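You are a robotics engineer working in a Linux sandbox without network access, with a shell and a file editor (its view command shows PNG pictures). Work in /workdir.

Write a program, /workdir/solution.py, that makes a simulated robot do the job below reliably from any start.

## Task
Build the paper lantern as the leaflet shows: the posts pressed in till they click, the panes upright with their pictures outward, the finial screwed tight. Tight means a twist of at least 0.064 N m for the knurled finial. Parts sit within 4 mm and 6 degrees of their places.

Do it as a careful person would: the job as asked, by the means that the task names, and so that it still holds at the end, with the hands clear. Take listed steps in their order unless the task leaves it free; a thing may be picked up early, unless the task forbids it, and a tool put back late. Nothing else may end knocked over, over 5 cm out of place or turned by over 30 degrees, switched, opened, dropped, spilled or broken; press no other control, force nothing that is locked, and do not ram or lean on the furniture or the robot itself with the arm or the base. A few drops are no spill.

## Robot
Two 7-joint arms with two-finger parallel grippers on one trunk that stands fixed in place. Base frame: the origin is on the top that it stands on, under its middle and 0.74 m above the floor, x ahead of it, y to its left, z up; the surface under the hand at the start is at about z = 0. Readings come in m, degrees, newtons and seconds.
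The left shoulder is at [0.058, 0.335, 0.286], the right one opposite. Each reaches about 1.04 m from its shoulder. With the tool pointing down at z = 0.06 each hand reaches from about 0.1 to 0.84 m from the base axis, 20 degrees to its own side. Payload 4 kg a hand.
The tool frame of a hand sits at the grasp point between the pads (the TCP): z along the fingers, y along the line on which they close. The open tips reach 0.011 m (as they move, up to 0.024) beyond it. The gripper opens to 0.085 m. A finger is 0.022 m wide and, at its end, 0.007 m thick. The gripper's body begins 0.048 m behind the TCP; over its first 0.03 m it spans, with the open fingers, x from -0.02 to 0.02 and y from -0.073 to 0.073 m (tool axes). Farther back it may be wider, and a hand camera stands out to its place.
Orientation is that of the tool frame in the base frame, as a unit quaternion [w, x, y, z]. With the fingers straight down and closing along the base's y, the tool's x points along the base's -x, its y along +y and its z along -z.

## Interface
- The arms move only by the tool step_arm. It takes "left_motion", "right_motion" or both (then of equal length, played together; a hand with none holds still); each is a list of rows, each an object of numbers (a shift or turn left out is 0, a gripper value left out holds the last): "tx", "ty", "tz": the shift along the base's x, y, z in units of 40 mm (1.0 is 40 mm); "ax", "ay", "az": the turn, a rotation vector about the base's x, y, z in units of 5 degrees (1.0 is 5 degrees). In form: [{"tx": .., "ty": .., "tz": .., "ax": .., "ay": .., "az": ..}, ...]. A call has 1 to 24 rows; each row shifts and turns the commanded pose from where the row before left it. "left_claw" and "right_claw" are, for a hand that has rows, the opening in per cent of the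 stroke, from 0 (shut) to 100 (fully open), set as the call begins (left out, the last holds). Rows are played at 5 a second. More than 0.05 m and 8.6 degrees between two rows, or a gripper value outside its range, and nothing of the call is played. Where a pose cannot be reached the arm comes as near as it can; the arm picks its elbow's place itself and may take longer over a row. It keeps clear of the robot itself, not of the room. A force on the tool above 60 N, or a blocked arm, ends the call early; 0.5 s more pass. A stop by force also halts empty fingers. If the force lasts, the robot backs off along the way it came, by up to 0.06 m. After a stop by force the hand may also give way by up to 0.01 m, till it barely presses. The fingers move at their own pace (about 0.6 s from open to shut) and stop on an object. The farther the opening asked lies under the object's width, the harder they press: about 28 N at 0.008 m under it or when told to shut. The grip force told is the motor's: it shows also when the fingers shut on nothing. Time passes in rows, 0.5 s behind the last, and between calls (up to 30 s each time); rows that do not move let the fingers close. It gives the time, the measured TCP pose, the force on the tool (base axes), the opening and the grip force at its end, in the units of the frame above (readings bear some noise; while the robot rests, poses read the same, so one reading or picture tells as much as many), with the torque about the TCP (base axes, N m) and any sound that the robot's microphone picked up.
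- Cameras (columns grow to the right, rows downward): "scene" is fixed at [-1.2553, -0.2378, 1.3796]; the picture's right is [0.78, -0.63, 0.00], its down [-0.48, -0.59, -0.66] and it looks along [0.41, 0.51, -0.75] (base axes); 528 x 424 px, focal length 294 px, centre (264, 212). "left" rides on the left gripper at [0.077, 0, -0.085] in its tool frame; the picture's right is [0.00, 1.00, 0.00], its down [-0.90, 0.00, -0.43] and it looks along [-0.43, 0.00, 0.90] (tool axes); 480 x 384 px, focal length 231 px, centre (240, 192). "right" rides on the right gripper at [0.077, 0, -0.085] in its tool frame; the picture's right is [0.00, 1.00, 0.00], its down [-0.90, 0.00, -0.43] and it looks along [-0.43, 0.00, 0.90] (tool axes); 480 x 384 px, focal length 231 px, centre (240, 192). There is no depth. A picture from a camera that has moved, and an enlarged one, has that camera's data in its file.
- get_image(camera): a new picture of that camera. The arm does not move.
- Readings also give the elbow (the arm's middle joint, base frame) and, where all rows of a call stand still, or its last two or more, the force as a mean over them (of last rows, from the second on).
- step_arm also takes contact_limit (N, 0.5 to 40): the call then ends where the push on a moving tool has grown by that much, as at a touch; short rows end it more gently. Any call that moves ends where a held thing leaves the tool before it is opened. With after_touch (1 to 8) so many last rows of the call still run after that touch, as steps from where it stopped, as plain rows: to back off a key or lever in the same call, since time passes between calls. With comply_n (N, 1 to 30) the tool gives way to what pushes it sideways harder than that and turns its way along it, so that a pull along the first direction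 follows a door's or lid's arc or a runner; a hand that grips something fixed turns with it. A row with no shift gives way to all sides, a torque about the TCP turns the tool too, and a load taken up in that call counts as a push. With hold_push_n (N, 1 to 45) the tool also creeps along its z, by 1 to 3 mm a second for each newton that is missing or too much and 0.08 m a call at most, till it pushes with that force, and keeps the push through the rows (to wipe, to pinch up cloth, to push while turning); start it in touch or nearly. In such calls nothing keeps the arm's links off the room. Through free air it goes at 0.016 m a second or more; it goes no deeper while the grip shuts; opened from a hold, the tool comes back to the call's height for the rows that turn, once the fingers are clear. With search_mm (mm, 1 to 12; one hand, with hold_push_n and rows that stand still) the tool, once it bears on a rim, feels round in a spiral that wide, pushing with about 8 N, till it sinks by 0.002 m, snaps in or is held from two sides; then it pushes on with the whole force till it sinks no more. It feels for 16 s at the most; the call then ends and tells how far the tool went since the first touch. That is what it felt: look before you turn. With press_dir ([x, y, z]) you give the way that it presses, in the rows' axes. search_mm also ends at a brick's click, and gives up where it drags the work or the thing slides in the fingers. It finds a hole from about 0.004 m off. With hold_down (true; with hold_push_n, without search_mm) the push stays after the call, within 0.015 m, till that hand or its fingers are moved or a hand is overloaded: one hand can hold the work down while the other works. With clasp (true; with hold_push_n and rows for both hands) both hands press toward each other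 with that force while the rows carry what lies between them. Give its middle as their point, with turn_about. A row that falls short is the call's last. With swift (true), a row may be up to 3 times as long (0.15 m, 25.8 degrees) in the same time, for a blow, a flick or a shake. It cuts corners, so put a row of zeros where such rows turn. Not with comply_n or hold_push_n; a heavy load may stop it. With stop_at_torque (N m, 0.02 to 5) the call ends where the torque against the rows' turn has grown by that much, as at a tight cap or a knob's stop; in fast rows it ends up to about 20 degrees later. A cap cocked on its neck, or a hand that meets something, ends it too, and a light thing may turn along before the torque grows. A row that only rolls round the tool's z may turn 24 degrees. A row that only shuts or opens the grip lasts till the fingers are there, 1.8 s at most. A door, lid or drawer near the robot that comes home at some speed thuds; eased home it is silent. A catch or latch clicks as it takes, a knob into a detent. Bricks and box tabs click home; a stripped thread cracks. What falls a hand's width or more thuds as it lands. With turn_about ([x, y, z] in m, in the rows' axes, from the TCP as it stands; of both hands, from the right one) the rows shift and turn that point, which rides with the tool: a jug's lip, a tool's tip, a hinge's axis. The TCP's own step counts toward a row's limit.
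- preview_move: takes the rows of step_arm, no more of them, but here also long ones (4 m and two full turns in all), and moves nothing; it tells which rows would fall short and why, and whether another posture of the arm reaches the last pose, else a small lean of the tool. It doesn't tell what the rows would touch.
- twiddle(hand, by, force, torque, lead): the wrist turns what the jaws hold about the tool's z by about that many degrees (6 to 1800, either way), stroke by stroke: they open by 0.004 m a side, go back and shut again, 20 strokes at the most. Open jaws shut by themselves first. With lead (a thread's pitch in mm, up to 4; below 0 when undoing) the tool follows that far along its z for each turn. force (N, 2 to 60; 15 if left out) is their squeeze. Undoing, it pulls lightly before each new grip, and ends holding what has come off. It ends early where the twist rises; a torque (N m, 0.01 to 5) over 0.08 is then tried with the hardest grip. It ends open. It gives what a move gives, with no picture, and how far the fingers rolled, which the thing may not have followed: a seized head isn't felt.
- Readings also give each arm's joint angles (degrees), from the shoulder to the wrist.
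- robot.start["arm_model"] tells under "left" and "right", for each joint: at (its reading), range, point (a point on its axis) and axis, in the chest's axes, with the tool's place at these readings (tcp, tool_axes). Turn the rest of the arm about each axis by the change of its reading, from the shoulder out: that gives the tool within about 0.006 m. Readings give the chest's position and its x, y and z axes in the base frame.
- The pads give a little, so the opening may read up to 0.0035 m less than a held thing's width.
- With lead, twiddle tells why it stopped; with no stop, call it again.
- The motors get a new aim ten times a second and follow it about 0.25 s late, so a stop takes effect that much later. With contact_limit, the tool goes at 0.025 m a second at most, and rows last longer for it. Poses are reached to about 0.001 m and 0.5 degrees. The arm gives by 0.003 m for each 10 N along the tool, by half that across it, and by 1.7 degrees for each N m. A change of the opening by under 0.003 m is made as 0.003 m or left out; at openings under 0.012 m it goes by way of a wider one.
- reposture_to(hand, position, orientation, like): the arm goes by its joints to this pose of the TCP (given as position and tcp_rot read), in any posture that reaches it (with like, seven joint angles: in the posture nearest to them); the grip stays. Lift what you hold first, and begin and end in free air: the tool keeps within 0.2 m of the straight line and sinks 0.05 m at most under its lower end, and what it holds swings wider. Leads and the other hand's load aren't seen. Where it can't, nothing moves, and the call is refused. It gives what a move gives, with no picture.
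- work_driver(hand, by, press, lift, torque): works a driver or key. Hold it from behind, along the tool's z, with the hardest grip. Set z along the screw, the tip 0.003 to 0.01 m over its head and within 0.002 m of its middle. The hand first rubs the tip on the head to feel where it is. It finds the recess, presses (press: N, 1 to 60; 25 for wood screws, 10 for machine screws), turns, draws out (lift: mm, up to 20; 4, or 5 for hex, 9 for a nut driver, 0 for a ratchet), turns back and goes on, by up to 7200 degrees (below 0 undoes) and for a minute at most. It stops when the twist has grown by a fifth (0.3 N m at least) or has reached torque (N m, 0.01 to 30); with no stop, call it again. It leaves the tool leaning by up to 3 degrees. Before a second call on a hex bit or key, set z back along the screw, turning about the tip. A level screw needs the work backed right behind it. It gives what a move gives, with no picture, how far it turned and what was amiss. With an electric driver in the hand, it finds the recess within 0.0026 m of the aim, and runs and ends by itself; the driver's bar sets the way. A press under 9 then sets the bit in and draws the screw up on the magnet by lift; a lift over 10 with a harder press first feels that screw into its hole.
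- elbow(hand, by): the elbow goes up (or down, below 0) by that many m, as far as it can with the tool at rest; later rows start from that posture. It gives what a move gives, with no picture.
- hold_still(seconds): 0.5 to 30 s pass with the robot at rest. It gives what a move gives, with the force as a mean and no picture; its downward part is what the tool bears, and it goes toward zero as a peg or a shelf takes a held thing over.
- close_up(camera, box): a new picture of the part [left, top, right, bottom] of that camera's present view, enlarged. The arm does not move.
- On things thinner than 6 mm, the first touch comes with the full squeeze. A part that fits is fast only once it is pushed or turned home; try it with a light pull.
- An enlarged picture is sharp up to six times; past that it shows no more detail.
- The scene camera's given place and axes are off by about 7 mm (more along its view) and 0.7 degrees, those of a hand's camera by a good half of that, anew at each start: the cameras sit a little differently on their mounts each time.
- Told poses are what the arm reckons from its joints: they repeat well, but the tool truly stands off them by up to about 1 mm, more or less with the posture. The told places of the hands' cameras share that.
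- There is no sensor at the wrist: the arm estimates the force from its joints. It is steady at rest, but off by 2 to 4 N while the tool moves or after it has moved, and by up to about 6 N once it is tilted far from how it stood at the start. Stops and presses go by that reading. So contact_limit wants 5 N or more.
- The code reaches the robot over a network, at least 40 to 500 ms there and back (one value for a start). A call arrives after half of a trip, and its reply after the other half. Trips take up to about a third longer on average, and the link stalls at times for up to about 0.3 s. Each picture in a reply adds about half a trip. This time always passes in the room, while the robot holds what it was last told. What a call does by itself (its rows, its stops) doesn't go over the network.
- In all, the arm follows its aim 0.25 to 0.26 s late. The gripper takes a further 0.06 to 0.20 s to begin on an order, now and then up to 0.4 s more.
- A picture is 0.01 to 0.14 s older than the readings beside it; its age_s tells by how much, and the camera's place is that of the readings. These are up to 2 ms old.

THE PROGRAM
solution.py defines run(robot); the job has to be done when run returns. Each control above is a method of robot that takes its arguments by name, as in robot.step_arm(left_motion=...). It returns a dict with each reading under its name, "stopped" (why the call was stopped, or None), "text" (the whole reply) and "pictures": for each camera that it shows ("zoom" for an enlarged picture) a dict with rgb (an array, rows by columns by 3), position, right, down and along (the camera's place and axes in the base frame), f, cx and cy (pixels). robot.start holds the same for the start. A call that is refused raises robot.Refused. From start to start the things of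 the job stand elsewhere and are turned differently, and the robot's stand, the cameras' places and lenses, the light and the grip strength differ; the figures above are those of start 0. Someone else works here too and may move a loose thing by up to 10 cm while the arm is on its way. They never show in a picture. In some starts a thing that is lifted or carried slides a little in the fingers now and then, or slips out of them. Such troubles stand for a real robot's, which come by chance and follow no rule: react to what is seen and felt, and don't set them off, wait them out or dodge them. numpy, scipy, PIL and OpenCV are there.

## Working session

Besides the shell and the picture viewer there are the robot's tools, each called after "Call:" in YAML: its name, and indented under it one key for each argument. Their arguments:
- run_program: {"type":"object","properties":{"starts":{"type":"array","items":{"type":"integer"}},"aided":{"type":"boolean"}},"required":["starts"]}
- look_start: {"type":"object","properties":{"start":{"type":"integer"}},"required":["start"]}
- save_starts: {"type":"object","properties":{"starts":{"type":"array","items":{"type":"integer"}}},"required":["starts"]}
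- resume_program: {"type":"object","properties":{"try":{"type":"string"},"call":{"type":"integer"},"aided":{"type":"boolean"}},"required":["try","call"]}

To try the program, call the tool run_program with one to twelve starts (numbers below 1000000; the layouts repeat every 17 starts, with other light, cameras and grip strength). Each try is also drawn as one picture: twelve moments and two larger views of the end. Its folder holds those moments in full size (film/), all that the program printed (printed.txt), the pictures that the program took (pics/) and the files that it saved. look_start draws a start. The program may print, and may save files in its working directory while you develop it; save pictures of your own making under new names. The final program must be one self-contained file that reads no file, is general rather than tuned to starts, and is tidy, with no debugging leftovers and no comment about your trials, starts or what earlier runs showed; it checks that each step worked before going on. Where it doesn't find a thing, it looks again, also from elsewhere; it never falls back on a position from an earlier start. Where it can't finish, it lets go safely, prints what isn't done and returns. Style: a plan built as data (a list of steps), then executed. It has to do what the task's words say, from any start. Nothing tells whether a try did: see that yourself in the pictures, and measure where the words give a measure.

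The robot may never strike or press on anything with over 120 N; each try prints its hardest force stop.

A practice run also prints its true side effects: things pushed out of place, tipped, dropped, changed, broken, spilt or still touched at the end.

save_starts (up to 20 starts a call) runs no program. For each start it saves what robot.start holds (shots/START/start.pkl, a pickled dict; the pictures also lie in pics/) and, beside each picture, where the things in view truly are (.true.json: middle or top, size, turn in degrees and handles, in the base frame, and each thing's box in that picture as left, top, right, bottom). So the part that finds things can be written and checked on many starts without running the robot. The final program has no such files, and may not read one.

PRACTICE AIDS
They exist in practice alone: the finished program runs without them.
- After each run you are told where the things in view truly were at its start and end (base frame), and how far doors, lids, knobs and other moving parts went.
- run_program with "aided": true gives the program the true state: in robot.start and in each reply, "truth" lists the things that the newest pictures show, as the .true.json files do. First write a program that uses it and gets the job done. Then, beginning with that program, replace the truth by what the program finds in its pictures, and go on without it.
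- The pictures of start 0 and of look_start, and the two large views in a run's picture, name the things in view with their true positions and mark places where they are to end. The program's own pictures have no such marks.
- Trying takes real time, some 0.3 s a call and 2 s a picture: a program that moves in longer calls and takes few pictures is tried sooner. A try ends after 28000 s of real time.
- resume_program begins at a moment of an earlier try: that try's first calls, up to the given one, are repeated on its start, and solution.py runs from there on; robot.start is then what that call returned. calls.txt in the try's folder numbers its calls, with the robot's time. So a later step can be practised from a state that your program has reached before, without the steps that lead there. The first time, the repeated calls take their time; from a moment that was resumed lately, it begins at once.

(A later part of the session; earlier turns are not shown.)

View /workdir/my/end_049.png

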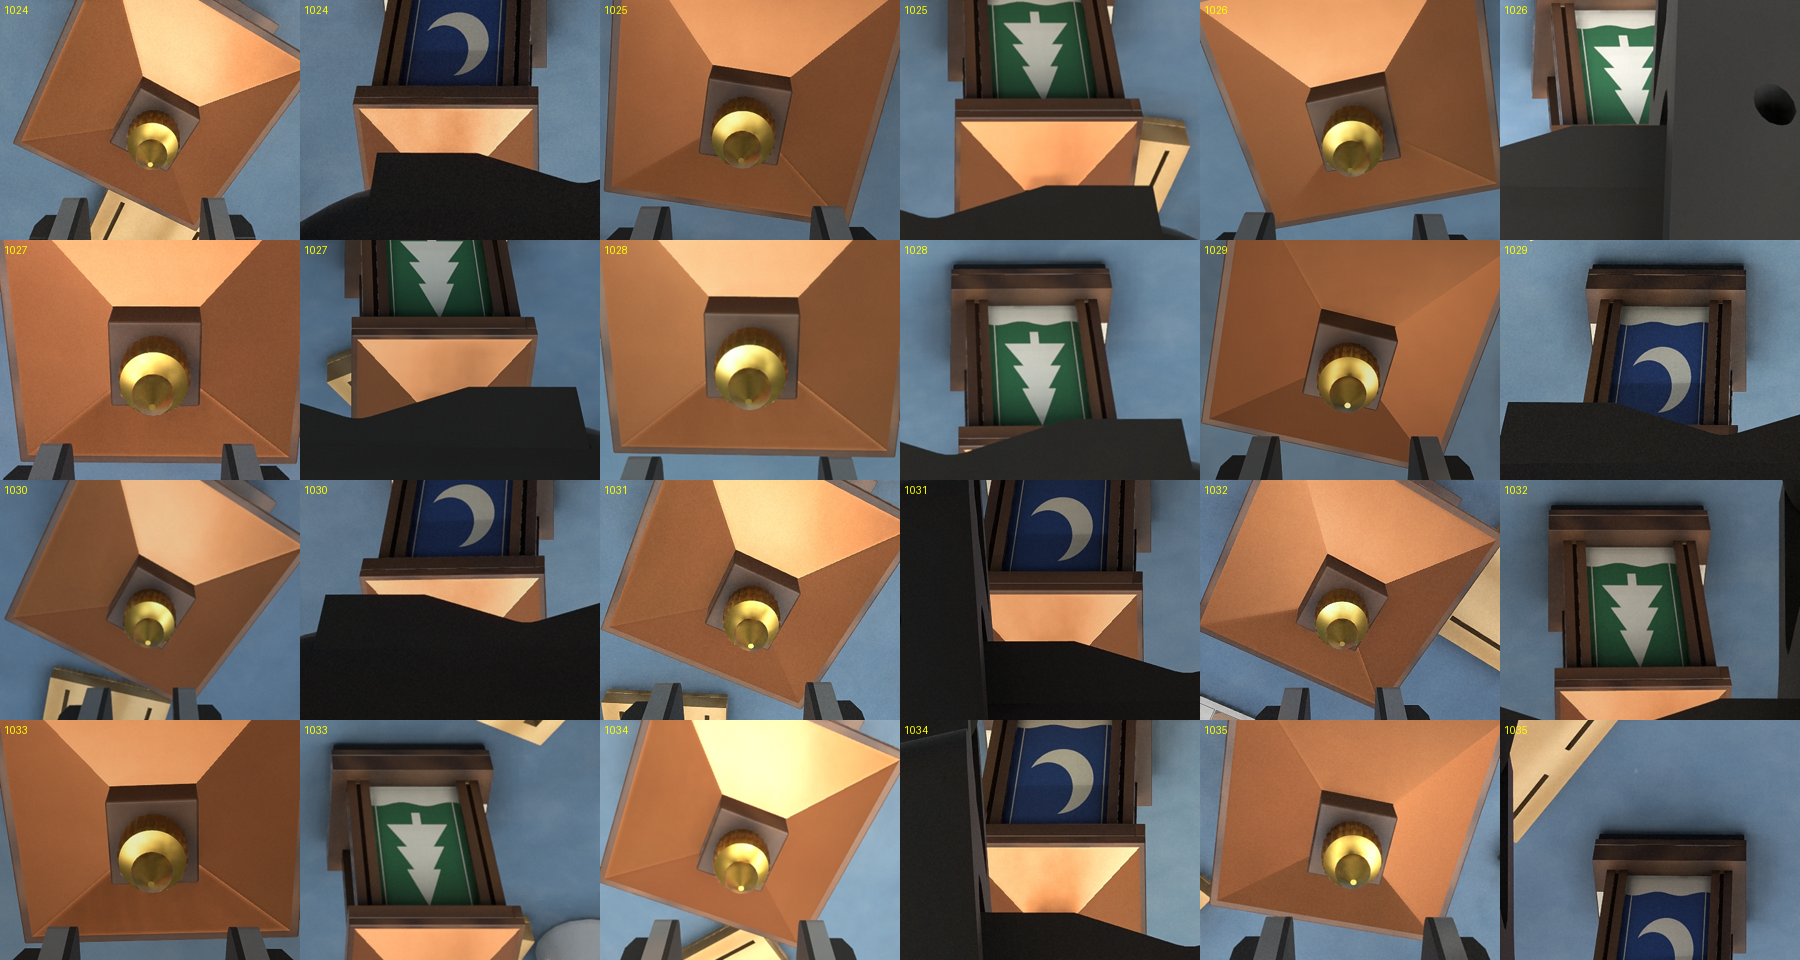

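```bash
cd /workdir && cat src/30_hand.py
```

```text
# ---------------------------------------------------------------- arms

class Hand(Frame):
    """One arm with its gripper and camera; its frame is the tool's."""

    def __init__(self, rig, name):
        super().__init__()
        self.rig, self.name = rig, name
        self.side = 1.0 if name == "left" else -1.0
        start = rig.reply
        model = start["arm_model"][name]
        chest = shift(*start["chest position"])
        chest[:3, :3] = np.transpose(start["chest axes"])
        foot, self.shoulder, _, elbow, _, wrist, _ = apply(chest, model["point"])
        self.upper_arm = np.linalg.norm(elbow - self.shoulder)
        self.forearm = np.linalg.norm(wrist - elbow)
        self.length = np.linalg.norm(apply(chest, model["tcp"]) - wrist)
        self.swivel_sense = np.sign(model["axis"][0][2])
        self.roll_sense = np.sign(np.dot(model["axis"][6], model["tool_axes"][2]))
        self.column = fixed("column", [stack([(0, 48), (335, 48)], sides=16)], shift(*foot[:2]))
        self.parked = fixed("arm", [limb(self.shoulder, self.shoulder + 0.4 * UP, 0.05)])
        self.read_pose()
        self.resync()
        self.mount = inverse(self.pose) @ told_camera(start["pictures"][name])
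        self.lens = Frame(np.eye(4))
        self.table_tint = self.held = None
        self.missed = []

    def reading(self, key):
        return self.rig.reply[f"{self.name}_{key}"]

    def read_pose(self):
        w, x, y, z = self.reading("tcp_rot")
        self.pose = shift(*self.reading("position"))
        self.pose[:3, :3] = Rotation.from_quat([x, y, z, w]).as_matrix()

    @property
    def opening(self):
        return float(np.clip(self.reading("grip_width"), 0.0, STROKE))

    @property
    def camera(self):
        """The camera's pose in the tool frame, as calibrated."""
        return self.mount @ self.lens.pose

    def wrist(self, pose):
        return apply(pose, [0, 0, -self.length])

    def posture(self, pose):
        """Reach, wrist bend, last joint's angle and elbow for a tool pose, elbow up."""
        wrist = self.wrist(pose)
        reach = np.linalg.norm(wrist - self.shoulder)
        line = unit(wrist - self.shoulder)
        along = (self.upper_arm ** 2 - self.forearm ** 2 + reach ** 2) / (2 * reach)
        out = math.sqrt(max(self.upper_arm ** 2 - along ** 2, 1e-4))
        elbow = self.shoulder + along * line + out * unit(UP - line[2] * line)
        forearm = unit(wrist - elbow) @ pose[:3, :3]
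        roll = -self.roll_sense * azimuth(forearm)
        return reach, angle_between(forearm, UP), roll, elbow

    def strain(self, pose):
        """0 for a comfortable tool pose; over 1 where the joints do not allow it.

        It grows each time that the arm falls short of a pose like this one.
        """
        reach, bend, roll, elbow = self.posture(pose)
        off_other_shoulder = np.linalg.norm(self.wrist(pose) - self.shoulder * [1, -1, 1])
        strain = max(0.0, (0.32 - reach) / 0.064, (reach - 0.64) / 0.078, (bend - 90) / 24,
                     (35 - bend * self.crook(pose, elbow)) / 23, (abs(roll) - 115) / 55,
                     (0.24 - self.swing(pose)) / 0.1, (0.17 - off_other_shoulder) / 0.03)
        gaps = [gap(pose, goal) for goal in self.missed]
        return strain + 0.25 * sum(distance < 0.08 and angle < 10 for distance, angle in gaps)

    def crook(self, pose, elbow):
        """How much a wrist's bend counts: fully downward, partly sideways and not at all upward."""
        x, y, z = unit(self.wrist(pose) - elbow)
        down, aside = unit(np.array([[x * z, y * z, z * z - 1], [-y, x, 0]]) @ pose[:3, 2])
        return math.hypot(max(down, 0.0), 0.7 * aside)

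    def swing(self, pose):
        """The wrist's distance from the shoulder's upright axis; less where it is behind it."""
        ahead, aside = (self.wrist(pose) - self.shoulder)[:2]
        return math.hypot(max(ahead, 0.0), aside)

    @property
    def flipped(self):
        """Whether the wrist has swung over to its other side."""
        return self.reading("joint angles")[5] < 0

    @property
    def twisted(self):
        """Whether the arm has wound itself far out of its upright plane."""
        joints = self.reading("joint angles")
        return abs(joints[2]) > 60 or abs(joints[4]) > 100 or self.flipped

    def untwist(self, goal):
        """Goes by the joints to a pose high in the air, with the arm in its upright plane."""
        _, bend, roll, elbow = self.posture(goal)
        wrist, upper_arm = self.wrist(goal), elbow - self.shoulder
        like = [self.swivel_sense * azimuth(wrist - self.shoulder), angle_between(upper_arm, UP),
                0.0, angle_between(upper_arm, wrist - elbow), 0.0, bend, roll]
        x, y, z, w = Rotation.from_matrix(goal[:3, :3]).as_quat().tolist()
        for _ in range(6):
            with contextlib.suppress(Trouble):
                self.rig.call("reposture_to", hand=self.name, position=goal[:3, 3].tolist(),
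                              orientation=[w, x, y, z], like=[float(angle) for angle in like])
                self.resync()
                return
        raise Trouble(f"the {self.name} arm finds no way to unwind")

    def body(self):
        """The arm and the gripper where they are now."""
        elbow = np.array(self.reading("elbow"))
        wrist, flange = self.wrist(self.pose), apply(self.pose, [0, 0, -0.2])
        arm = [limb(self.shoulder, elbow, 0.05), limb(elbow, wrist, 0.048),
               limb(wrist, flange, 0.046)]
        return [fixed("arm", arm), fixed("gripper", gripper(self.opening), self.pose)]

    def resync(self):
        """Takes the measured pose as the commanded one, after the robot has changed that."""
        self.aim, self.samples = self.pose, 0

    def settle(self):
        """Refines the idea of the commanded pose from a reading in free air."""
        offset, spin = difference(self.aim, self.pose)
        if np.linalg.norm(offset) > 2.2 * MM or np.linalg.norm(spin) > 1.0:
            self.samples = 0
        self.samples += 1
        gain = max(1.0 / self.samples, 0.2)
        self.aim = moved(self.aim, gain * offset, gain * spin)

    def route(self, goals):
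        """Poses along straight legs; one turns the long way round if the last joint needs it."""
        start, roll, poses = self.aim, self.reading("joint angles")[6], []
        for goal in goals:
            offset, _ = difference(start, goal)
            yaw = wrap(azimuth(goal[:3, 1]) - azimuth(start[:3, 1]))
            _, rest = difference(start, moved(goal, spin=(0, 0, -yaw)))
            ways = []
            for swing in (yaw, yaw - math.copysign(360.0, yaw)):
                count = math.ceil(max(np.linalg.norm(offset) / 0.3, 1e-3,
                                      (abs(swing) + np.linalg.norm(rest)) / 45.0))
                leg = [moved(moved(start, offset * k / count, rest * k / count),
                             spin=(0, 0, swing * k / count)) for k in range(1, count + 1)]
                rolls = np.unwrap([roll] + [self.posture(p)[2] for p in [start] + leg], period=360)
                change = rolls[-1] - rolls[1]
                end = roll + change if self.flipped else rolls[-1]
                excess = max(abs(end) - 178.0, 0.0) if abs(change) > 25 else 0.0
                ways.append((excess, abs(swing), end, leg))
            _, _, roll, leg = min(ways, key=lambda way: way[:2])
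            poses += leg
            start = goal
        return poses

    def course(self, start, goals):
        """Closely spaced poses on the route from a start through the goals."""
        poses, dense = self.route([start] + goals)[len(self.route([start])) - 1:], [start]
        for a, b in zip(poses, poses[1:]):
            offset, spin = difference(a, b)
            count = math.ceil(max(np.linalg.norm(offset) / 0.03, np.linalg.norm(spin) / 15, 1))
            dense += [moved(a, offset * k / count, spin * k / count) for k in range(1, count + 1)]
        return dense

    def straightened(self, pose):
        """The tool pointing down: in its place, or nearer to the wrist where that is easier."""
        back = (self.wrist(pose) - pose[:3, 3]) * [1, 1, 0]
        poses = [moved(plumb(pose), share * back) for share in (0, 0.5, 1)]
        return min(poses, key=lambda choice: max(self.strain(choice), 0.5))

    def detours(self, start, goal):
        """Lists of poses to go by: none, farther out from the shoulder, or pointing down.

        Those that strain the arm come last.
        """
        def strain(via):
            return round(max(0.7, *map(self.strain, self.course(start, via + [goal]))), 1)

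        poses = self.course(start, [goal])
        halfway = poses[len(poses) // 2]
        outward = unit((halfway[:3, 3] - self.shoulder) * [1, 1, 0] + [0.03, 0, 0])
        near, far = moved(halfway, 0.1 * outward), moved(halfway, 0.2 * outward)
        first, last = self.straightened(start), self.straightened(goal)
        slanted = max(start[2, 2], goal[2, 2]) > -0.95
        upright = [[first, last], [first, plumb(near), last]] if slanted else []
        return sorted([[], [near], *upright, [far]], key=strain)

    def rows(self, poses, step=None):
        """Rows that lead from the commanded pose through the poses."""
        rows = []
        for start, end in zip([self.aim] + poses, poses):
            offset, spin = difference(start, end)
            count = 1
            if step:
                count = math.ceil(max(np.linalg.norm(offset) / step, 1e-3,
                                      np.linalg.norm(spin) / min(8.4, 600 * step)))
            values = [*(offset / 0.04 / count), *(spin / 5.0 / count)]
            rows += [dict(zip(("tx", "ty", "tz", "ax", "ay", "az"), map(float, values)))] * count
        return rows

    def can_follow(self, goals):
        """Asks the robot whether the arm gets through the poses from where it is."""
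        try:
            rows = self.rows(self.route(goals))
            text = self.rig.robot.preview_move(**{f"{self.name}_motion": rows})["text"]
        except self.rig.robot.Refused:
            return False
        return "fall short" not in text

    def play(self, rows, opening=None, **options):
        """Plays rows, in as many calls as they need, until one is stopped."""
        if opening is not None:
            options[f"{self.name}_claw"] = float(np.clip(100.0 * opening / STROKE, 0.0, 100.0))
        for first in range(0, len(rows), 24):
            options[f"{self.name}_motion"] = rows[first:first + 24]
            reply = self.rig.call("step_arm", **options)
            if reply["stopped"]:
                self.resync()
                break
        if self.held and not self.holds(self.held.grasp):
            self.resync()
            raise Trouble(f"the {self.held.name} has left the fingers")
        return reply

    def holds(self, grasp):
        least = max(grasp.width - grasp.play, 1 * MM)
        return least < self.opening < grasp.width + 3 * MM and self.reading("grasp_force") > 2.5

    def move(self, *goals, step=LONG_STEP, opening=None):
        """Moves through free air."""
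        self.follow(self.route(goals), step, opening)

    def follow(self, poses, step, opening):
        """Goes straight from pose to pose, and checks that the last one is reached."""
        for way in (poses, poses[-1:]):
            stopped = self.play(self.rows(way, step) + [STILL], opening)["stopped"]
            distance, angle = gap(poses[-1], self.pose)
            if not stopped and distance < 5 * MM and angle < 3:
                self.aim = poses[-1]
                self.settle()
                return
            self.resync()
            if stopped:
                self.rig.bumps += "left the tool" not in str(stopped)
                raise Trouble(f"the {self.name} hand was {stopped}")
            if distance > 0.03 or angle > 10:
                break
        self.fall_short(poses[-1])

    def sweep(self, way, opening=None):
        """Moves a long way in stages, and lifts the elbow whenever it sinks toward the table."""
        poses = self.route(way)
        for first in range(0, len(poses), 2):
            self.follow(poses[first:first + 2], LONG_STEP, opening)
            height, top = self.reading("elbow")[2], self.posture(self.pose)[3][2]
            if height < min(0.52, top - 0.04) and not self.flipped:
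                with contextlib.suppress(Trouble):
                    self.rig.call("elbow", hand=self.name, by=float(top - height))
                self.resync()

    def fall_short(self, goal):
        self.resync()
        self.missed.append(goal)
        raise Trouble(f"the {self.name} hand does not get to where it should")

    def home_in(self, goal, point, tolerance):
        """Corrects the tool's place until a point of the tool frame is where the goal puts it."""
        for _ in range(4):
            miss = apply(goal, point) - apply(self.pose, point)
            if np.linalg.norm(miss * [1, 1, 0.5]) < tolerance:
                break
            if np.linalg.norm(miss) > 0.01:
                self.fall_short(goal)
            self.play(self.rows([moved(self.aim, 0.8 * miss)]) + [STILL])
        self.aim, self.samples = goal, 0

    def feel(self, *goals, step=3 * MM, force=6.0):
        """Moves slowly until the last goal or a touch; tells whether it touched."""
        touched = bool(self.play(self.rows(list(goals), step), contact_limit=force)["stopped"])
        if not touched:
            self.aim = goals[-1]
        return touched

    def press(self, force, rows=(STILL,) * 4, **options):
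        """Pushes straight down with a force, in newtons, for as long as the rows last."""
        self.play(list(rows), hold_push_n=force, press_dir=[0.0, 0.0, -1.0], **options)
        self.resync()

    def set_opening(self, opening):
        self.play([STILL] * 4, opening)

    def look(self, points=None, margin=1.15):
        """A picture: the whole one, or the enlarged part that holds the points."""
        box = None if points is None else self.frame_box(points, margin)
        if box is None:
            picture = self.rig.robot.get_image(camera=self.name)["pictures"][self.name]
        else:
            picture = self.rig.robot.close_up(camera=self.name, box=box)["pictures"]["zoom"]
        self.pose = told_camera(picture) @ inverse(self.mount)
        view = View(picture, self.lens, self.rig.body(), self.table_tint)
        self.table_tint = view.table_tint
        return view

    def frame_box(self, points, margin):
        """The part of the picture that holds the points; None where that is all of it."""
        whole = self.rig.robot.start["pictures"][self.name]
        size = np.array(whole["rgb"].shape[1::-1], float)
        local = apply(inverse(self.pose @ self.camera), points)
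        flat = local[:, :2] / np.maximum(local[:, 2:], 0.02)
        pixels = flat * whole["f"] + [whole["cx"], whole["cy"]]
        low, high = np.clip(pixels.min(0), 0, size), np.clip(pixels.max(0), 0, size)
        width = 10 * math.ceil(max(margin * ((high - low) / size).max(), 1 / 6) * size[0] / 10)
        if width >= size[0]:
            return None
        extent = size * width / size[0]
        corner = np.round(np.clip((low + high - extent) / 2, 0, size - extent))
        return [round(v) for v in (*corner, *(corner + extent))]

    def viewpoint(self, target, distance, heading, lean):
        """The tool pose from which the camera sees the target in its middle."""
        axes = pointing_down(heading, lean)
        return shift(*(target - apply(axes @ self.camera, [0, 0, distance]))) @ axes


class Rig:
    """The robot with its latest readings."""

    def __init__(self, robot):
        self.robot, self.reply = robot, robot.start
        self.hands = [Hand(self, "left"), Hand(self, "right")]
        self.stand = [make_mast()] + [hand.column for hand in self.hands]
        self.clicked, self.bumps = False, 0

    def call(self, tool, **arguments):
        try:
            self.reply = getattr(self.robot, tool)(**arguments)
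        except self.robot.Refused as refusal:
            raise Trouble(f"{tool} was refused: {refusal}") from refusal
        for hand in self.hands:
            hand.read_pose()
        heard = " ".join(line for line in self.reply["text"].splitlines() if "heard" in line)
        self.clicked |= "snap" in heard or "click" in heard
        return self.reply

    def other(self, hand):
        return self.hands[hand is self.hands[0]]

    def body(self):
        return self.stand + [thing for hand in self.hands for thing in hand.body()]
```

```bash
cd /workdir && sed -n 1,403p src/50_job.py
```

```text
# ---------------------------------------------------------------- the job

HOVER = 0.07
RELEASE = 0.014
PANE_ENTRY = 107 * MM
SEAT_TOLERANCE = (3 * MM, 4.5)
TIGHT = 0.1


class Job(Workplace):
    """Takes the parts and fits them to the lantern."""

    def __init__(self, robot):
        super().__init__(robot)
        self.used = collections.Counter()

    # ------------------------------------------------------------ taking a part

    def unease(self, hand, pose):
        """The price of a tool pose for the arm; infinite where it cannot be reached."""
        tilt = angle_between(pose[:3, 2], -UP)
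        if tilt > 92 or (strain := max(hand.strain(pose), hand.strain(raised(pose, 0.1)))) > 0.92:
            return math.inf
        reach, _, roll, _ = hand.posture(pose)
        slant = (tilt / 90 + (tilt / 60) ** 2) * (1 + max(0.34 - reach, 0.0) / 0.04)
        return strain + slant + ((reach - 0.43) / 0.3) ** 2 + (roll / 400) ** 2

    def crowding(self, poses, openings, obstacles):
        """The price of tool poses for their nearness to obstacles; infinite where they touch."""
        least = math.inf
        for pose, opening in itertools.product(poses, openings):
            anywhere, body = clearance(pose, opening, obstacles)
            if anywhere < 0:
                return math.inf
            least = min(least, body)
        return max(0.0, 1.0 - least / 0.015)

    def bystanders(self, hand, part):
        """All that a hand has to keep off while it works with a part."""
        return self.known(part) + self.rig.stand + [self.terrain, self.rig.other(hand).parked]

    def taking_price(self, hand, part, grasp):
        pose, others = grasp.on(part), self.bystanders(hand, part)
        coming = [pose @ shift(z=-back) for back in (0, 0.03, HOVER)]
        giver = part.holder.body() if part.holder else []
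        snug = grasp.width + 5 * MM
        return max(self.crowding(coming, (snug, grasp.open_width), others + [part] + giver),
                   self.crowding([raised(pose, 0.04), raised(pose, 0.1)], [snug], others))

    def putting_price(self, hand, part, grasp, place):
        poses = [raised(place @ grasp.pose, height) for height in (0, 0.03, 0.07, 0.12)]
        others = self.bystanders(hand, part) + [fixed(part.name, part.solids, place)]
        return self.crowding(poses, (grasp.width + 5 * MM, grasp.width + RELEASE), others)

    def grasp_plans(self, part, grasps, places):
        """Hands, grasps and places for taking a part and putting it there, the easiest first.

        The costly checks for room are made only for the plans that get to the head of the queue.
        """
        queue, serial = [], itertools.count()

        def offer(price, *plan):
            if price < math.inf:
                heapq.heappush(queue, (price, next(serial), plan))

        for hand, grasp in itertools.product(self.free_hands(), grasps):
            skew = 0.0 if part.holder else 6 * (part.world @ grasp.pose)[2, 1] ** 2
            offer(grasp.price + self.unease(hand, grasp.on(part)) + skew, hand, grasp, None, False)
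        while queue:
            price, _, (hand, grasp, place, checked) = heapq.heappop(queue)
            if checked:
                yield hand, grasp, place
            elif place is not None:
                price += self.putting_price(hand, part, grasp, place)
                offer(price, hand, grasp, place, True)
            else:
                price += self.taking_price(hand, part, grasp)
                for place in places if price < math.inf else ():
                    effort = self.unease(hand, place @ grasp.pose) + gap(part.world, place)[1] / 900
                    offer(price + effort, hand, grasp, place, False)

    def hover_over(self, part, grasps, places):
        """Brings a hand over a part by the easiest plan that its arm can see through."""
        tries = collections.Counter()
        for hand, grasp, place in self.grasp_plans(part, grasps, places):
            kind = hand, grasp.pose[:3, :3].tobytes()
            tries[kind] += 1
            if tries[kind] > 3:
                continue
            if len(tries) > 10:
                break
            if not part.holder:
                self.park(self.rig.other(hand))
            taking, putting = grasp.on(part), place @ grasp.pose
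            lifted, over = raised(taking, 0.08), raised(putting, 0.08)
            onward = [taking, lifted, *hand.detours(lifted, over)[0], over, putting, over]
            if self.travel(hand, taking @ shift(z=-HOVER), grasp.open_width, onward):
                return hand, grasp, place
        raise NoGrasp(f"no hand can take the {part.name} where it is")

    def refind(self, part):
        """Looks for a part again: first on the lantern or in the rack that it belongs to."""
        if part.holder:
            raise Trouble(f"the {part.name} is not seen where the other hand holds it")
        if part.carrier is self.base:
            self.find_lantern()
            if self.seen_in_place(part, self.close_views(part)):
                return
        for parts, rack, slots in self.racks():
            if part in parts:
                self.read_rack(parts, rack, slots)
                if part.carrier is rack:
                    return
        part.forget()
        self.locate(part)

    def recheck(self, hand, part):
        """How far the hand's camera finds a part from where it was thought to be."""
        expected = part.pose
        view = hand.look(part.extent, 1.15 + 0.015 / part.radius)
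        if self.refine(part, [view], self.looseness(part), 10 * MM) < GOOD_FIT:
            part.pose = expected
            return math.inf
        return gap(expected, part.pose)[0]

    def approach(self, part, grasps, places):
        """Brings the open fingers around a part; gives the hand, the grasp and the place."""
        if part.pose is None:
            self.refind(part)
        for _ in range(5):
            hand, grasp, place = self.hover_over(part, grasps, places())
            miss = self.recheck(hand, part)
            if miss < 8 * MM:
                goal = grasp.on(part)
                hand.move(goal @ shift(z=-0.045), step=0.02)
                if hand.feel(goal, step=5 * MM, force=9.0):
                    miss = math.inf
                else:
                    hand.home_in(goal, [0, 0, 0.01], 0.8 * MM)
                    miss = self.recheck(hand, part)
                if miss < 5 * MM:
                    return hand, grasp, place
                hand.move(goal @ shift(z=-HOVER), step=0.02)
            if miss == math.inf:
                self.refind(part)
        raise Trouble(f"the fingers do not get around the {part.name}")

    def take(self, part, grasps, places):
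        """Takes a part from where it rests, or from the other hand.

        Gives the place, of those that are alike, that suits the grasp.
        """
        hand, grasp, place = self.approach(part, grasps, places)
        if grasp.plunge:
            hand.feel(hand.aim @ shift(z=grasp.plunge), step=2 * MM, force=5.0)
        hand.set_opening(grasp.clasp)
        if not hand.holds(grasp):
            self.back_off(hand, grasp)
            if not part.holder:
                part.forget()
            raise Trouble(f"the fingers missed the {part.name}")
        giver, passing = part.holder, part.grasp
        part.pose, part.carrier, hand.held = inverse(grasp.pose), hand, part
        part.grasp, part.askew, part.presumed = grasp, False, False
        if giver:
            giver.held = None
            self.back_off(giver, passing)
            self.park(giver)
        else:
            self.draw_out(hand)
        return place

    def back_off(self, hand, grasp):
        hand.set_opening(grasp.open_width)
        hand.move(hand.aim @ shift(z=-HOVER), step=0.02)

    def draw_out(self, hand):
        """Slowly lifts the held part clear of all things; one that leans is set straight."""
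        part = hand.held
        pose, dots = hand.aim @ part.pose, part.solids[0].dots(0.012)
        if pose[2, 2] > 0.99:
            pose = moved(pose, spin=np.degrees(np.cross(pose[:3, 2], UP)))
        lift, others = 0.03, self.known(hand)
        while lift < 0.13 and room(apply(raised(pose, lift), dots), others).min() < 5 * MM:
            lift += 0.01
        way = [raised(pose, height) @ part.grasp.pose for height in (4 * MM, lift)]
        if hand.can_follow(way + [raised(way[-1], 0.05)]):
            hand.move(*way, step=0.01)
        else:
            self.rise(hand, lift, 0.01)

    # ------------------------------------------------------------ getting a better hold

    def awkwardness(self, hand, part, tool, opening):
        """The price of a tool pose at a part on the table, for the arm and for want of room."""
        price, others = self.unease(hand, tool), self.bystanders(hand, part)
        if price < math.inf:
            price += self.crowding([raised(tool, 4 * MM)], [opening], others)
        return price

    def standing_places(self, part):
        return [shift(*spot) @ turn(z=angle) for spot in self.free_spots(part) for angle in ROUND]

    def other_places(self, part):
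        return [spot for spot in self.standing_places(part) if gap(spot, part.world)[0] > 0.06]

    def lying_places(self, part):
        """Poses for a part on the free table from which a slanted hand takes it most easily."""
        rest = part.resting(90)
        tools = [rest @ grasp.pose for grasp in part.grasps]
        tools = [tool for tool in tools if angle_between(tool[:3, 2], -np.array([1, 0, 1])) < 5]

        def price(spot):
            return max(min(self.awkwardness(hand, part, shift(*roll) @ spot @ tool, STROKE)
                           for hand in self.rig.hands for tool in tools)
                       for roll in itertools.product((-0.015, 0.015), repeat=2))

        spots = sorted(self.other_places(part), key=price)
        sides = [[spot for spot in spots if spot[1, 3] * side > 0][:4] for side in (1, -1)]
        return [spot @ rest for spot in itertools.chain(*sides) if price(spot) < math.inf]

    def set_down(self, hand, place):
        self.must_travel(hand, raised(place, 0.04) @ inverse(hand.held.pose))
        self.lower(hand, raised(place, -1.5 * MM), force=10.0)
        self.let_go(hand, place, None)

    def put_away(self, hand):
        """Sets the held part down on a free spot of the table."""
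        part = hand.held
        rests = [part.resting(tilt) for tilt in (0, 90, -90)]
        places = [spot @ rest for spot in self.standing_places(part) for rest in rests]

        def price(place):
            return self.awkwardness(hand, part, place @ inverse(part.pose), hand.opening)

        if min(map(price, places), default=math.inf) == math.inf:
            raise Trouble(f"there is no free spot for the {part.name}")
        self.set_down(hand, min(places, key=price))

    def put_straight_down(self, hand):
        hand.resync()
        hand.feel(raised(hand.aim, -hand.held.extent[:, 2].min()), step=5 * MM)
        self.let_go(hand, hand.held.world, None)

    def move_aside(self, part, grasps, places):
        """Takes a part to one of some places on the table, and finds it there."""
        place = self.take(part, grasps, places)
        self.set_down(part.holder, place)
        if not self.inspect(part):
            self.locate(part)

    def stand_aside(self, part):
        self.move_aside(part, part.grasps, lambda: self.standing_places(part))

    def lay_aside(self, part):
        self.move_aside(part, part.grasps, lambda: self.lying_places(part))

    def fish_out(self, part):
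        """Takes a small part out of a tight corner, by any hold, and puts it down as it is."""
        def places():
            return [spot @ part.grounded(part.world) for spot in self.other_places(part)]

        self.move_aside(part, part.rough_grasps(), places)

    def slides(self, part):
        """Level shifts that meet no obstacle and give a lying part more room, the best first."""
        things = self.known(part) + self.rig.stand
        others = things + [self.terrain]
        dots = apply(raised(part.world, 2 * MM), part.solids[0].dots(0.01))
        least = min(room(dots, others).min(), 0.0) - 2.5 * MM

        def price(offset):
            flat = (dots + offset) * [1, 1, 0]
            low = min(thing.distance(flat + 0.01 * UP).min() for thing in things)
            high = room(np.array([(part.middle + offset) * [1, 1, 0] + 0.1 * UP]), others)[0]
            cramp = max(0.03 - low, 0) / 0.015 + max(0.1 - high, 0) / 0.02
            return cramp + np.linalg.norm(offset) / 0.1

        found = []
        for angle in range(0, 360, 15):
            for length in np.arange(1, 16) * 0.01:
                offset = apply(turn(z=angle), [length, 0, 0])
                if room(dots + offset, others).min() < least or (part.middle + offset)[0] < 0.12:
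                    break
                if price(offset) < price(0 * offset) - 0.3:
                    found.append((price(offset), offset))
        return [offset for _, offset in sorted(found, key=lambda pair: pair[0])]

    def pressing_poses(self, part):
        """Hands and tool poses for pressing on a lying part with shut fingers, the best first."""
        sky, dots, found = part.middle + UP, gripper_dots(0)[0], []
        asides = np.array([(0, 0, 0), (0, 0, 1), (0, 0, -1), (0, 1, 0), (0, -1, 0)])
        asides = asides * 0.6 * (part.corners.max(0) - part.centre)
        rays = apply(part.world, part.centre + asides) - sky
        for aside, depth, ray in zip(asides, part.entry(sky, rays), rays):
            if depth == math.inf:
                continue
            for heading, lean, side in itertools.product(ROUND, (0, 20, 40), (-20, 0, 20)):
                attitude = pointing_down(heading, -lean) @ turn(x=side)
                tips = apply(attitude, dots)
                lowest = tips[tips[:, 2] < tips[:, 2].min() + MM].mean(axis=0)
                tool = shift(*sky + depth * ray - lowest) @ attitude
                found += [(self.unease(hand, tool) + np.linalg.norm(aside) / 0.04, hand, tool)
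                          for hand in self.rig.hands]
        for price, hand, tool in sorted(found, key=lambda entry: entry[0]):
            poses, others = [raised(tool, MM), raised(tool, 0.05)], self.bystanders(hand, part)
            if price < math.inf and self.crowding(poses, [0.0], others) < 1:
                yield hand, tool

    def drag_plans(self, part):
        """Hands, tool poses and shifts for sliding a lying part into the open."""
        starts = list(itertools.islice(self.pressing_poses(part), 40))
        drop = part.extent[:, 2].min() * UP
        for offset, (hand, tool) in itertools.product(self.slides(part)[:30], starts):
            way = [moved(tool, share * (offset - drop)) for share in (0.25, 0.5, 0.75, 1)]
            others = self.bystanders(hand, part)
            if (self.unease(hand, way[-1]) < math.inf
                    and all(clearance(pose, 0.0, others)[1] > 0 for pose in way)):
                yield hand, tool, offset

    def drag_clear(self, part):
        """Slides a part that lies too close to other things, under the shut fingers."""
        for hand, tool, offset in itertools.islice(self.drag_plans(part), 0, 40, 5):
            self.park(self.rig.other(hand))
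            if self.travel(hand, raised(tool, 0.05), 0.0, [tool, moved(tool, offset)]):
                hand.move(raised(tool, 0.012), step=0.02)
                hand.feel(raised(tool, -5 * MM), step=2 * MM, force=5.0)
                hand.press(7)
                hand.press(7, hand.rows([moved(hand.aim, offset)], 4 * MM))
                hand.move(raised(hand.aim, 0.06), step=0.015)
                part.pose = moved(part.pose, offset)
                self.locate(part)
                return
        raise NoGrasp(f"the {part.name} cannot be slid clear")

    def present(self, hand):
        """Holds a part between the arms: its top toward the other hand, or else its picture."""
        part, taker = hand.held, self.rig.other(hand)
        others, sight = self.bystanders(hand, part), unit(np.array([0.0, taker.side, 0.7]))
        wanted = [grasp.pose for grasp in part.steep_grasps if not grasp.price]
        points = np.array(list(itertools.product((0.3, 0.42), (-0.1, 0.0, 0.1), (0.22, 0.28))))
        attitudes = [turn(z=taker.side * heading) @ turn(y=180 - tilt) @ turn(z=roll)
                     for heading in (45, 90) for tilt in (0, 45, 70, 90) for roll in ROUND]

        def price(tool):
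            place, effort = tool @ part.pose, self.unease(hand, tool)
            if effort < math.inf and part.doubtful:
                return effort + 20 * max(0.0, 0.6 + place[:3, 0] @ sight)
            return effort + min(self.unease(taker, place @ pose) for pose in wanted)

        self.park(taker)
        tools = [shift(*point - apply(attitude @ part.pose, part.centre)) @ attitude
                 for point in points[room(points, others) > part.radius] for attitude in attitudes]
        for tool in sorted(tools, key=price)[:20]:
            back = tool @ shift(z=-HOVER)
            roomy = self.crowding([raised(tool, -0.02), back], [STROKE], others) < 1
            if roomy and self.travel(hand, tool, onward=[back]):
                return
        raise Trouble(f"the {part.name} cannot be held out")

    def hold_out(self, part):
        """Holds a part out for the other hand, and measures it there."""
        hand = part.holder
        for _ in range(4):
            self.present(hand)
            views = [hand.look(part.extent, 1.3)] + self.watch(hand, part.extent, [(0, hand.side)])
            self.park(self.rig.other(hand))
            trial = functools.partial(self.refine, part, views, (3, 3, 3, 4, 4, 4), 12 * MM)
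            if best_outcome([part, *views], slid(part.pose), trial) < GOOD_FIT:
                raise Trouble(f"the {part.name} is not seen clearly in the fingers")
            if not part.doubtful:
                return
            self.read_picture(part, views)
            hold = inverse(part.pose)
            part.grasp = min(part.passing, key=lambda grasp: np.dot(gap(grasp.pose, hold), (1, MM)))
            if part.ready:
                return
        raise Trouble(f"the picture on the {part.name} cannot be made out")

    def hand_round(self, part):
        """Takes a part by any hold that serves, so that the other hand can take a better one."""
        self.take(part, part.passing, lambda: [raised(part.world, 0.1)])
        self.hold_out(part)

    # ------------------------------------------------------------ lining it up

    def framework(self):
        """The base and the posts that stand in it."""
        return [self.base] + [post for post in self.posts if post.carrier is self.base]

    def anchor(self):
        """The frame that the next part is fitted to, and the things that show where it is."""
        if self.roof.carrier is self.base:
            return self.roof, [self.roof]
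        return self.base, self.framework()

    def find_lantern(self):
        """Finds the lantern after it has been moved."""
        before = self.base.pose
        self.locate(self.base)
        alike = [self.base.pose @ turn(z=angle) for angle in SQUARE]
        self.base.pose = min(alike, key=lambda pose: gap(before, pose)[1])
```

```bash
cd /workdir && sed -n 600,832p src/50_job.py; ./build.sh
```

```text
    def confirm(self, part, place):
        """Checks by eye that a part sits in its place; in doubt from two more sides."""
        def sits(views):
            part.pose = place
            if not self.seen_in_place(part, views):
                return None
            distance, angle = gap(part.pose, place)
            return distance < SEAT_TOLERANCE[0] and angle < SEAT_TOLERANCE[1]

        points = np.vstack([part.extent, self.surroundings(part, place)])
        hands = self.hands_by_distance(part.middle)
        if not part.presumed and sits([hand.look(points, 1.25) for hand in hands]):
            return
        verdict = sits(self.close_views(part))
        if verdict is None:
            self.find_lantern()
            verdict = sits(self.close_views(part))
        if verdict is None:
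            part.forget()
            raise Trouble(f"the {part.name} is not seen in its place")
        if not verdict:
            part.attach(None)
            raise Trouble(f"the {part.name} does not sit right")

    def transfer(self, part, places, entry, seat):
        """Takes a part to one of some places on the lantern, seats it there and lets go of it."""
        def targets():
            return [] if part.doubtful else [self.base.world @ place for place in places]

        def price(target):
            return (self.unease(part.holder, target @ inverse(part.pose))
                    + self.putting_price(part.holder, part, part.grasp, target)
                    + gap(target, part.world)[1] / 200)

        target = min(targets(), key=price) if part.ready else None
        if target is None or price(target) == math.inf:
            target = self.take(part, part.grasps, targets)
        hand, place = part.holder, inverse(self.base.world) @ target
        self.line_up(hand, place, entry)
        seat(hand, self.base.world @ place)
        self.let_go(hand, self.base.world @ place, self.base)

    def regroove(self, pane):
        """Stands a pane in any free grooves, either way round, to take it anew from there."""
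        free = [place for place in PANE_PLACES.values()
                if all(gap(place, part.pose)[0] > 0.02 for part in self.load(self.base))]
        free += [place @ turn(z=180) for place in free]
        self.transfer(pane, free, PANE_ENTRY, self.seat_pane)
        pane.attach(None)

    def improve(self, part):
        """Brings a part into a better position to be taken, by the simplest means that serves."""
        if part.round:
            last_resorts = sorted([self.fish_out, self.drag_clear], key=self.used.__getitem__)
            means = [self.stand_aside, self.lay_aside, *last_resorts]
        else:
            means = [self.regroove] if isinstance(part, Pane) else []
            means += [self.hand_round if part.passing else self.stand_aside]
            means += [self.drag_clear] if part.carrier is None else []
        for action in means:
            with contextlib.suppress(NoGrasp):
                self.used[action] += 1
                action(part)
                return
        if part.holder:
            self.put_away(part.holder)
        else:
            part.forget()
        raise Trouble(f"no hand gets at the {part.name}")

    def install(self, part, place, entry, seat):
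        """Brings a part to its place; by way of another one if no grasp suits both ends."""
        if part.lost_near(self.base.world @ place):
            # It is looked for by turns right in its place and all around.
            part.presumed = not part.presumed
            if part.presumed:
                part.pose, part.carrier = place, self.base
                return
        angles = [0] if isinstance(part, Pane) else range(0, 360, max(part.period, 30))
        places = [place @ turn(z=angle) for angle in angles]
        if part.holder and not part.ready:
            self.hold_out(part)
        for _ in range(5):
            with contextlib.suppress(NoGrasp):
                self.transfer(part, places, entry, seat)
                return
            self.improve(part)
        raise Trouble(f"no hand can bring the {part.name} to its place")

    def put_in_place(self, part, place, entry, seat=None):
        if part.carrier is not self.base:
            seat = seat or functools.partial(self.seat_plainly, entry=entry)
            self.install(part, place, entry, seat)
        self.confirm(part, place)

    # ------------------------------------------------------------ the steps

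    def read_posts(self):
        self.read_rack(*self.racks()[0])

    def read_panes(self):
        self.read_rack(*self.racks()[1])

    def stand_finial_up(self):
        if self.finial.holder:
            self.put_away(self.finial.holder)
        if self.finial.pose is None or not self.inspect(self.finial):
            self.locate(self.finial)
        for _ in range(5):
            if not self.finial.upright:
                self.improve(self.finial)
        if not self.finial.upright:
            raise Trouble("the finial does not stay standing")

    def fit_post(self, index):
        """Seats a post and presses it till it clicks; the click may come as the fingers let go."""
        post = self.posts[index]
        if post.carrier is not self.base:
            self.install(post, SOCKETS[index], 12 * MM, self.seat_post)
        if not self.rig.clicked:
            self.confirm(post, SOCKETS[index] @ shift(z=1 * MM))
            self.push_home(post)
        if not self.rig.clicked:
            raise Trouble("the post has not clicked")
        post.pose, self.rig.clicked = SOCKETS[index], False

    def fit_tea_light(self):
        self.put_in_place(self.tea_light, TEA_LIGHT_PLACE, 6 * MM)

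    def fit_pane(self, picture, side):
        self.put_in_place(self.panes[picture], PANE_PLACES[side], PANE_ENTRY, self.seat_pane)

    def fit_roof(self):
        self.put_in_place(self.roof, ROOF_PLACE, 8 * MM)
        # From above, the lantern is now to be told by its roof.
        self.base.solids.append(placed(self.roof.solids[0], self.roof.pose))
        self.base.paint = self.roof.paint

    def fit_finial(self):
        self.put_in_place(self.finial, self.roof.pose @ FINIAL_LOOSE, 3 * MM, self.seat_finial)

    def tighten_finial(self):
        finial = self.finial
        if finial.carrier is not self.base:
            self.fit_finial()
        hand, _, _ = self.approach(finial, finial.steep_grasps, lambda: [finial.world])
        stops = []
        while len(stops) < 12 and stops[-2:] != [True, True]:
            reply = self.rig.call("twiddle", hand=hand.name, by=60 if any(stops[-1:]) else 360,
                                  lead=1.0, force=15, torque=TIGHT)
            stops.append("torque asked" in str(reply["stopped"]))
        hand.resync()
        hand.move(raised(hand.aim, 0.06), step=0.015)
        self.confirm(finial, self.roof.pose @ FINIAL_HOME)
        if stops[-2:] != [True, True]:
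            raise Trouble("the finial does not get tight")

    def stand_clear(self):
        for hand in self.rig.hands:
            self.park(hand)

    def recover(self):
        """After trouble: forgets a part that has slipped out, and lifts the hands into free air."""
        for hand in self.rig.hands:
            hand.resync()
            if hand.held and not hand.holds(hand.held.grasp):
                hand.held.forget()
                hand.held = None
            other = self.rig.other(hand)
            if other.held and gap(hand.pose, other.pose)[0] < 0.2:
                hand.move(hand.aim @ shift(z=-HOVER), step=0.015)
            lowest = hand.held.extent[:, 2].min() if hand.held else hand.pose[2, 3] - 0.025
            if lowest < 0.16:
                self.rise(hand, 0.16 - lowest)

    def give_up(self):
        """Sets down what the hands hold and takes them away."""
        with contextlib.suppress(Trouble):
            self.recover()
        means = self.put_away, self.put_straight_down
        for hand, action in itertools.product(self.rig.hands, means):
            with contextlib.suppress(Trouble):
                if hand.held:
                    action(hand)
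        self.stand_clear()


PLAN = [
    ("finding the parts", Job.take_stock),
    ("calibrating the left camera", Job.calibrate, "left"),
    ("calibrating the right camera", Job.calibrate, "right"),
    ("finding the posts", Job.read_posts),
    ("standing the finial up", Job.stand_finial_up),
    *((f"pressing in post {index + 1}", Job.fit_post, index) for index in range(4)),
    ("setting in the tea light", Job.fit_tea_light),
    ("finding the panes", Job.read_panes),
    ("sliding in the house pane", Job.fit_pane, "house", "back"),
    ("sliding in the moon pane", Job.fit_pane, "moon", "left"),
    ("sliding in the tree pane", Job.fit_pane, "tree", "right"),
    ("sliding in the star pane", Job.fit_pane, "star", "front"),
    ("putting on the roof", Job.fit_roof),
    ("putting on the finial", Job.fit_finial),
    ("screwing the finial tight", Job.tighten_finial),
    ("standing clear", Job.stand_clear),
]
ATTEMPTS, BUMPS = 10, 3


def carry_out(job, name, action, *arguments):
    """Tries a step until it works; tells whether it did."""
    for attempt in range(ATTEMPTS):
        try:
            if attempt:
                job.recover()
            action(job, *arguments)
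            return True
        except Trouble as trouble:
            print(f"{name}: {trouble}")
            if job.rig.bumps >= BUMPS:
                break
    return False


def run(robot):
    job = Job(robot)
    for index, step in enumerate(PLAN):
        if not carry_out(job, *step):
            carry_out(job, "letting go", Job.give_up)
            print("Not done:", "; ".join(name for name, *_ in PLAN[index:]))
            return
    print("The lantern is built.")
2825 solution.py
```

Call:
run_program:
  starts: [1030]
  aided: true

```text
start 1030: the program ran to its end; ended at 953 s after 513 calls; force stops 0; side effects: none; picture: runs/050_start1030/film.png
truly, at the start (base frame, m): battery tea light middle [0.446, -0.02, 0.019], turned 62.0 degrees; star pane middle [0.246, 0.321, 0.058], turned -74.0 degrees; tree pane middle [0.207, 0.189, 0.058], turned -74.0 degrees; moon pane middle [0.175, 0.301, 0.058], turned -74.0 degrees; house pane middle [0.284, 0.212, 0.058], turned -74.0 degrees; lantern roof middle [0.42, -0.251, 0.029], turned -89.0 degrees; grooved post middle [0.308, -0.161, 0.069], turned -110.0 degrees; grooved post middle [0.231, -0.197, 0.069], turned -110.0 degrees; grooved post middle [0.288, -0.217, 0.069], turned -110.0 degrees; leaflet middle [0.604, -0.02, 0.133], turned -90.0 degrees; folded pink t-shirt middle [0.539, 0.335, 0.031], turned 91.0 degrees; pane rack middle [0.227, 0.255, 0.011], turned -74.0 degrees; folded pink t-shirt middle [0.54, 0.344, 0.01], turned 89.0 degrees; post rack middle [0.27, -0.179, 0.011], turned -110.0 degrees; lantern base middle [0.3, 0.0, 0.013], turned -90.0 degrees
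truly, at the end (base frame, m): battery tea light middle [0.3, 0.001, 0.039], turned 62.0 degrees; star pane middle [0.256, 0.001, 0.078], turned -90.0 degrees; tree pane middle [0.299, -0.044, 0.078], turned 0.0 degrees; moon pane middle [0.3, 0.045, 0.078], turned -180.0 degrees; house pane middle [0.345, 0.0, 0.078], turned 90.0 degrees; lantern roof middle [0.299, -0.001, 0.153], turned -90.0 degrees; grooved post middle [0.255, 0.045, 0.073], turned -89.0 degrees; grooved post middle [0.255, -0.045, 0.073], turned -90.0 degrees; grooved post middle [0.345, 0.045, 0.073], turned -90.0 degrees; grooved post middle [0.345, -0.045, 0.073], turned -90.0 degrees; knurled finial middle [0.299, -0.001, 0.188], turned 87.0 degrees; teal pen cap middle [0.501, -0.674, 0.036], turned 90.0 degrees; pink t-shirt middle [0.528, 0.684, 0.03], its own corners (two of the hem, then the upper outer ends) [[0.563, 0.672, 0.002], [0.554, 0.614, 0.002], [0.573, 0.651, 0.023], [0.494, 0.683, 0.002]], the middle of its top edge [0.496, 0.62, 0.002], 21% lying open
The lantern is built.
```

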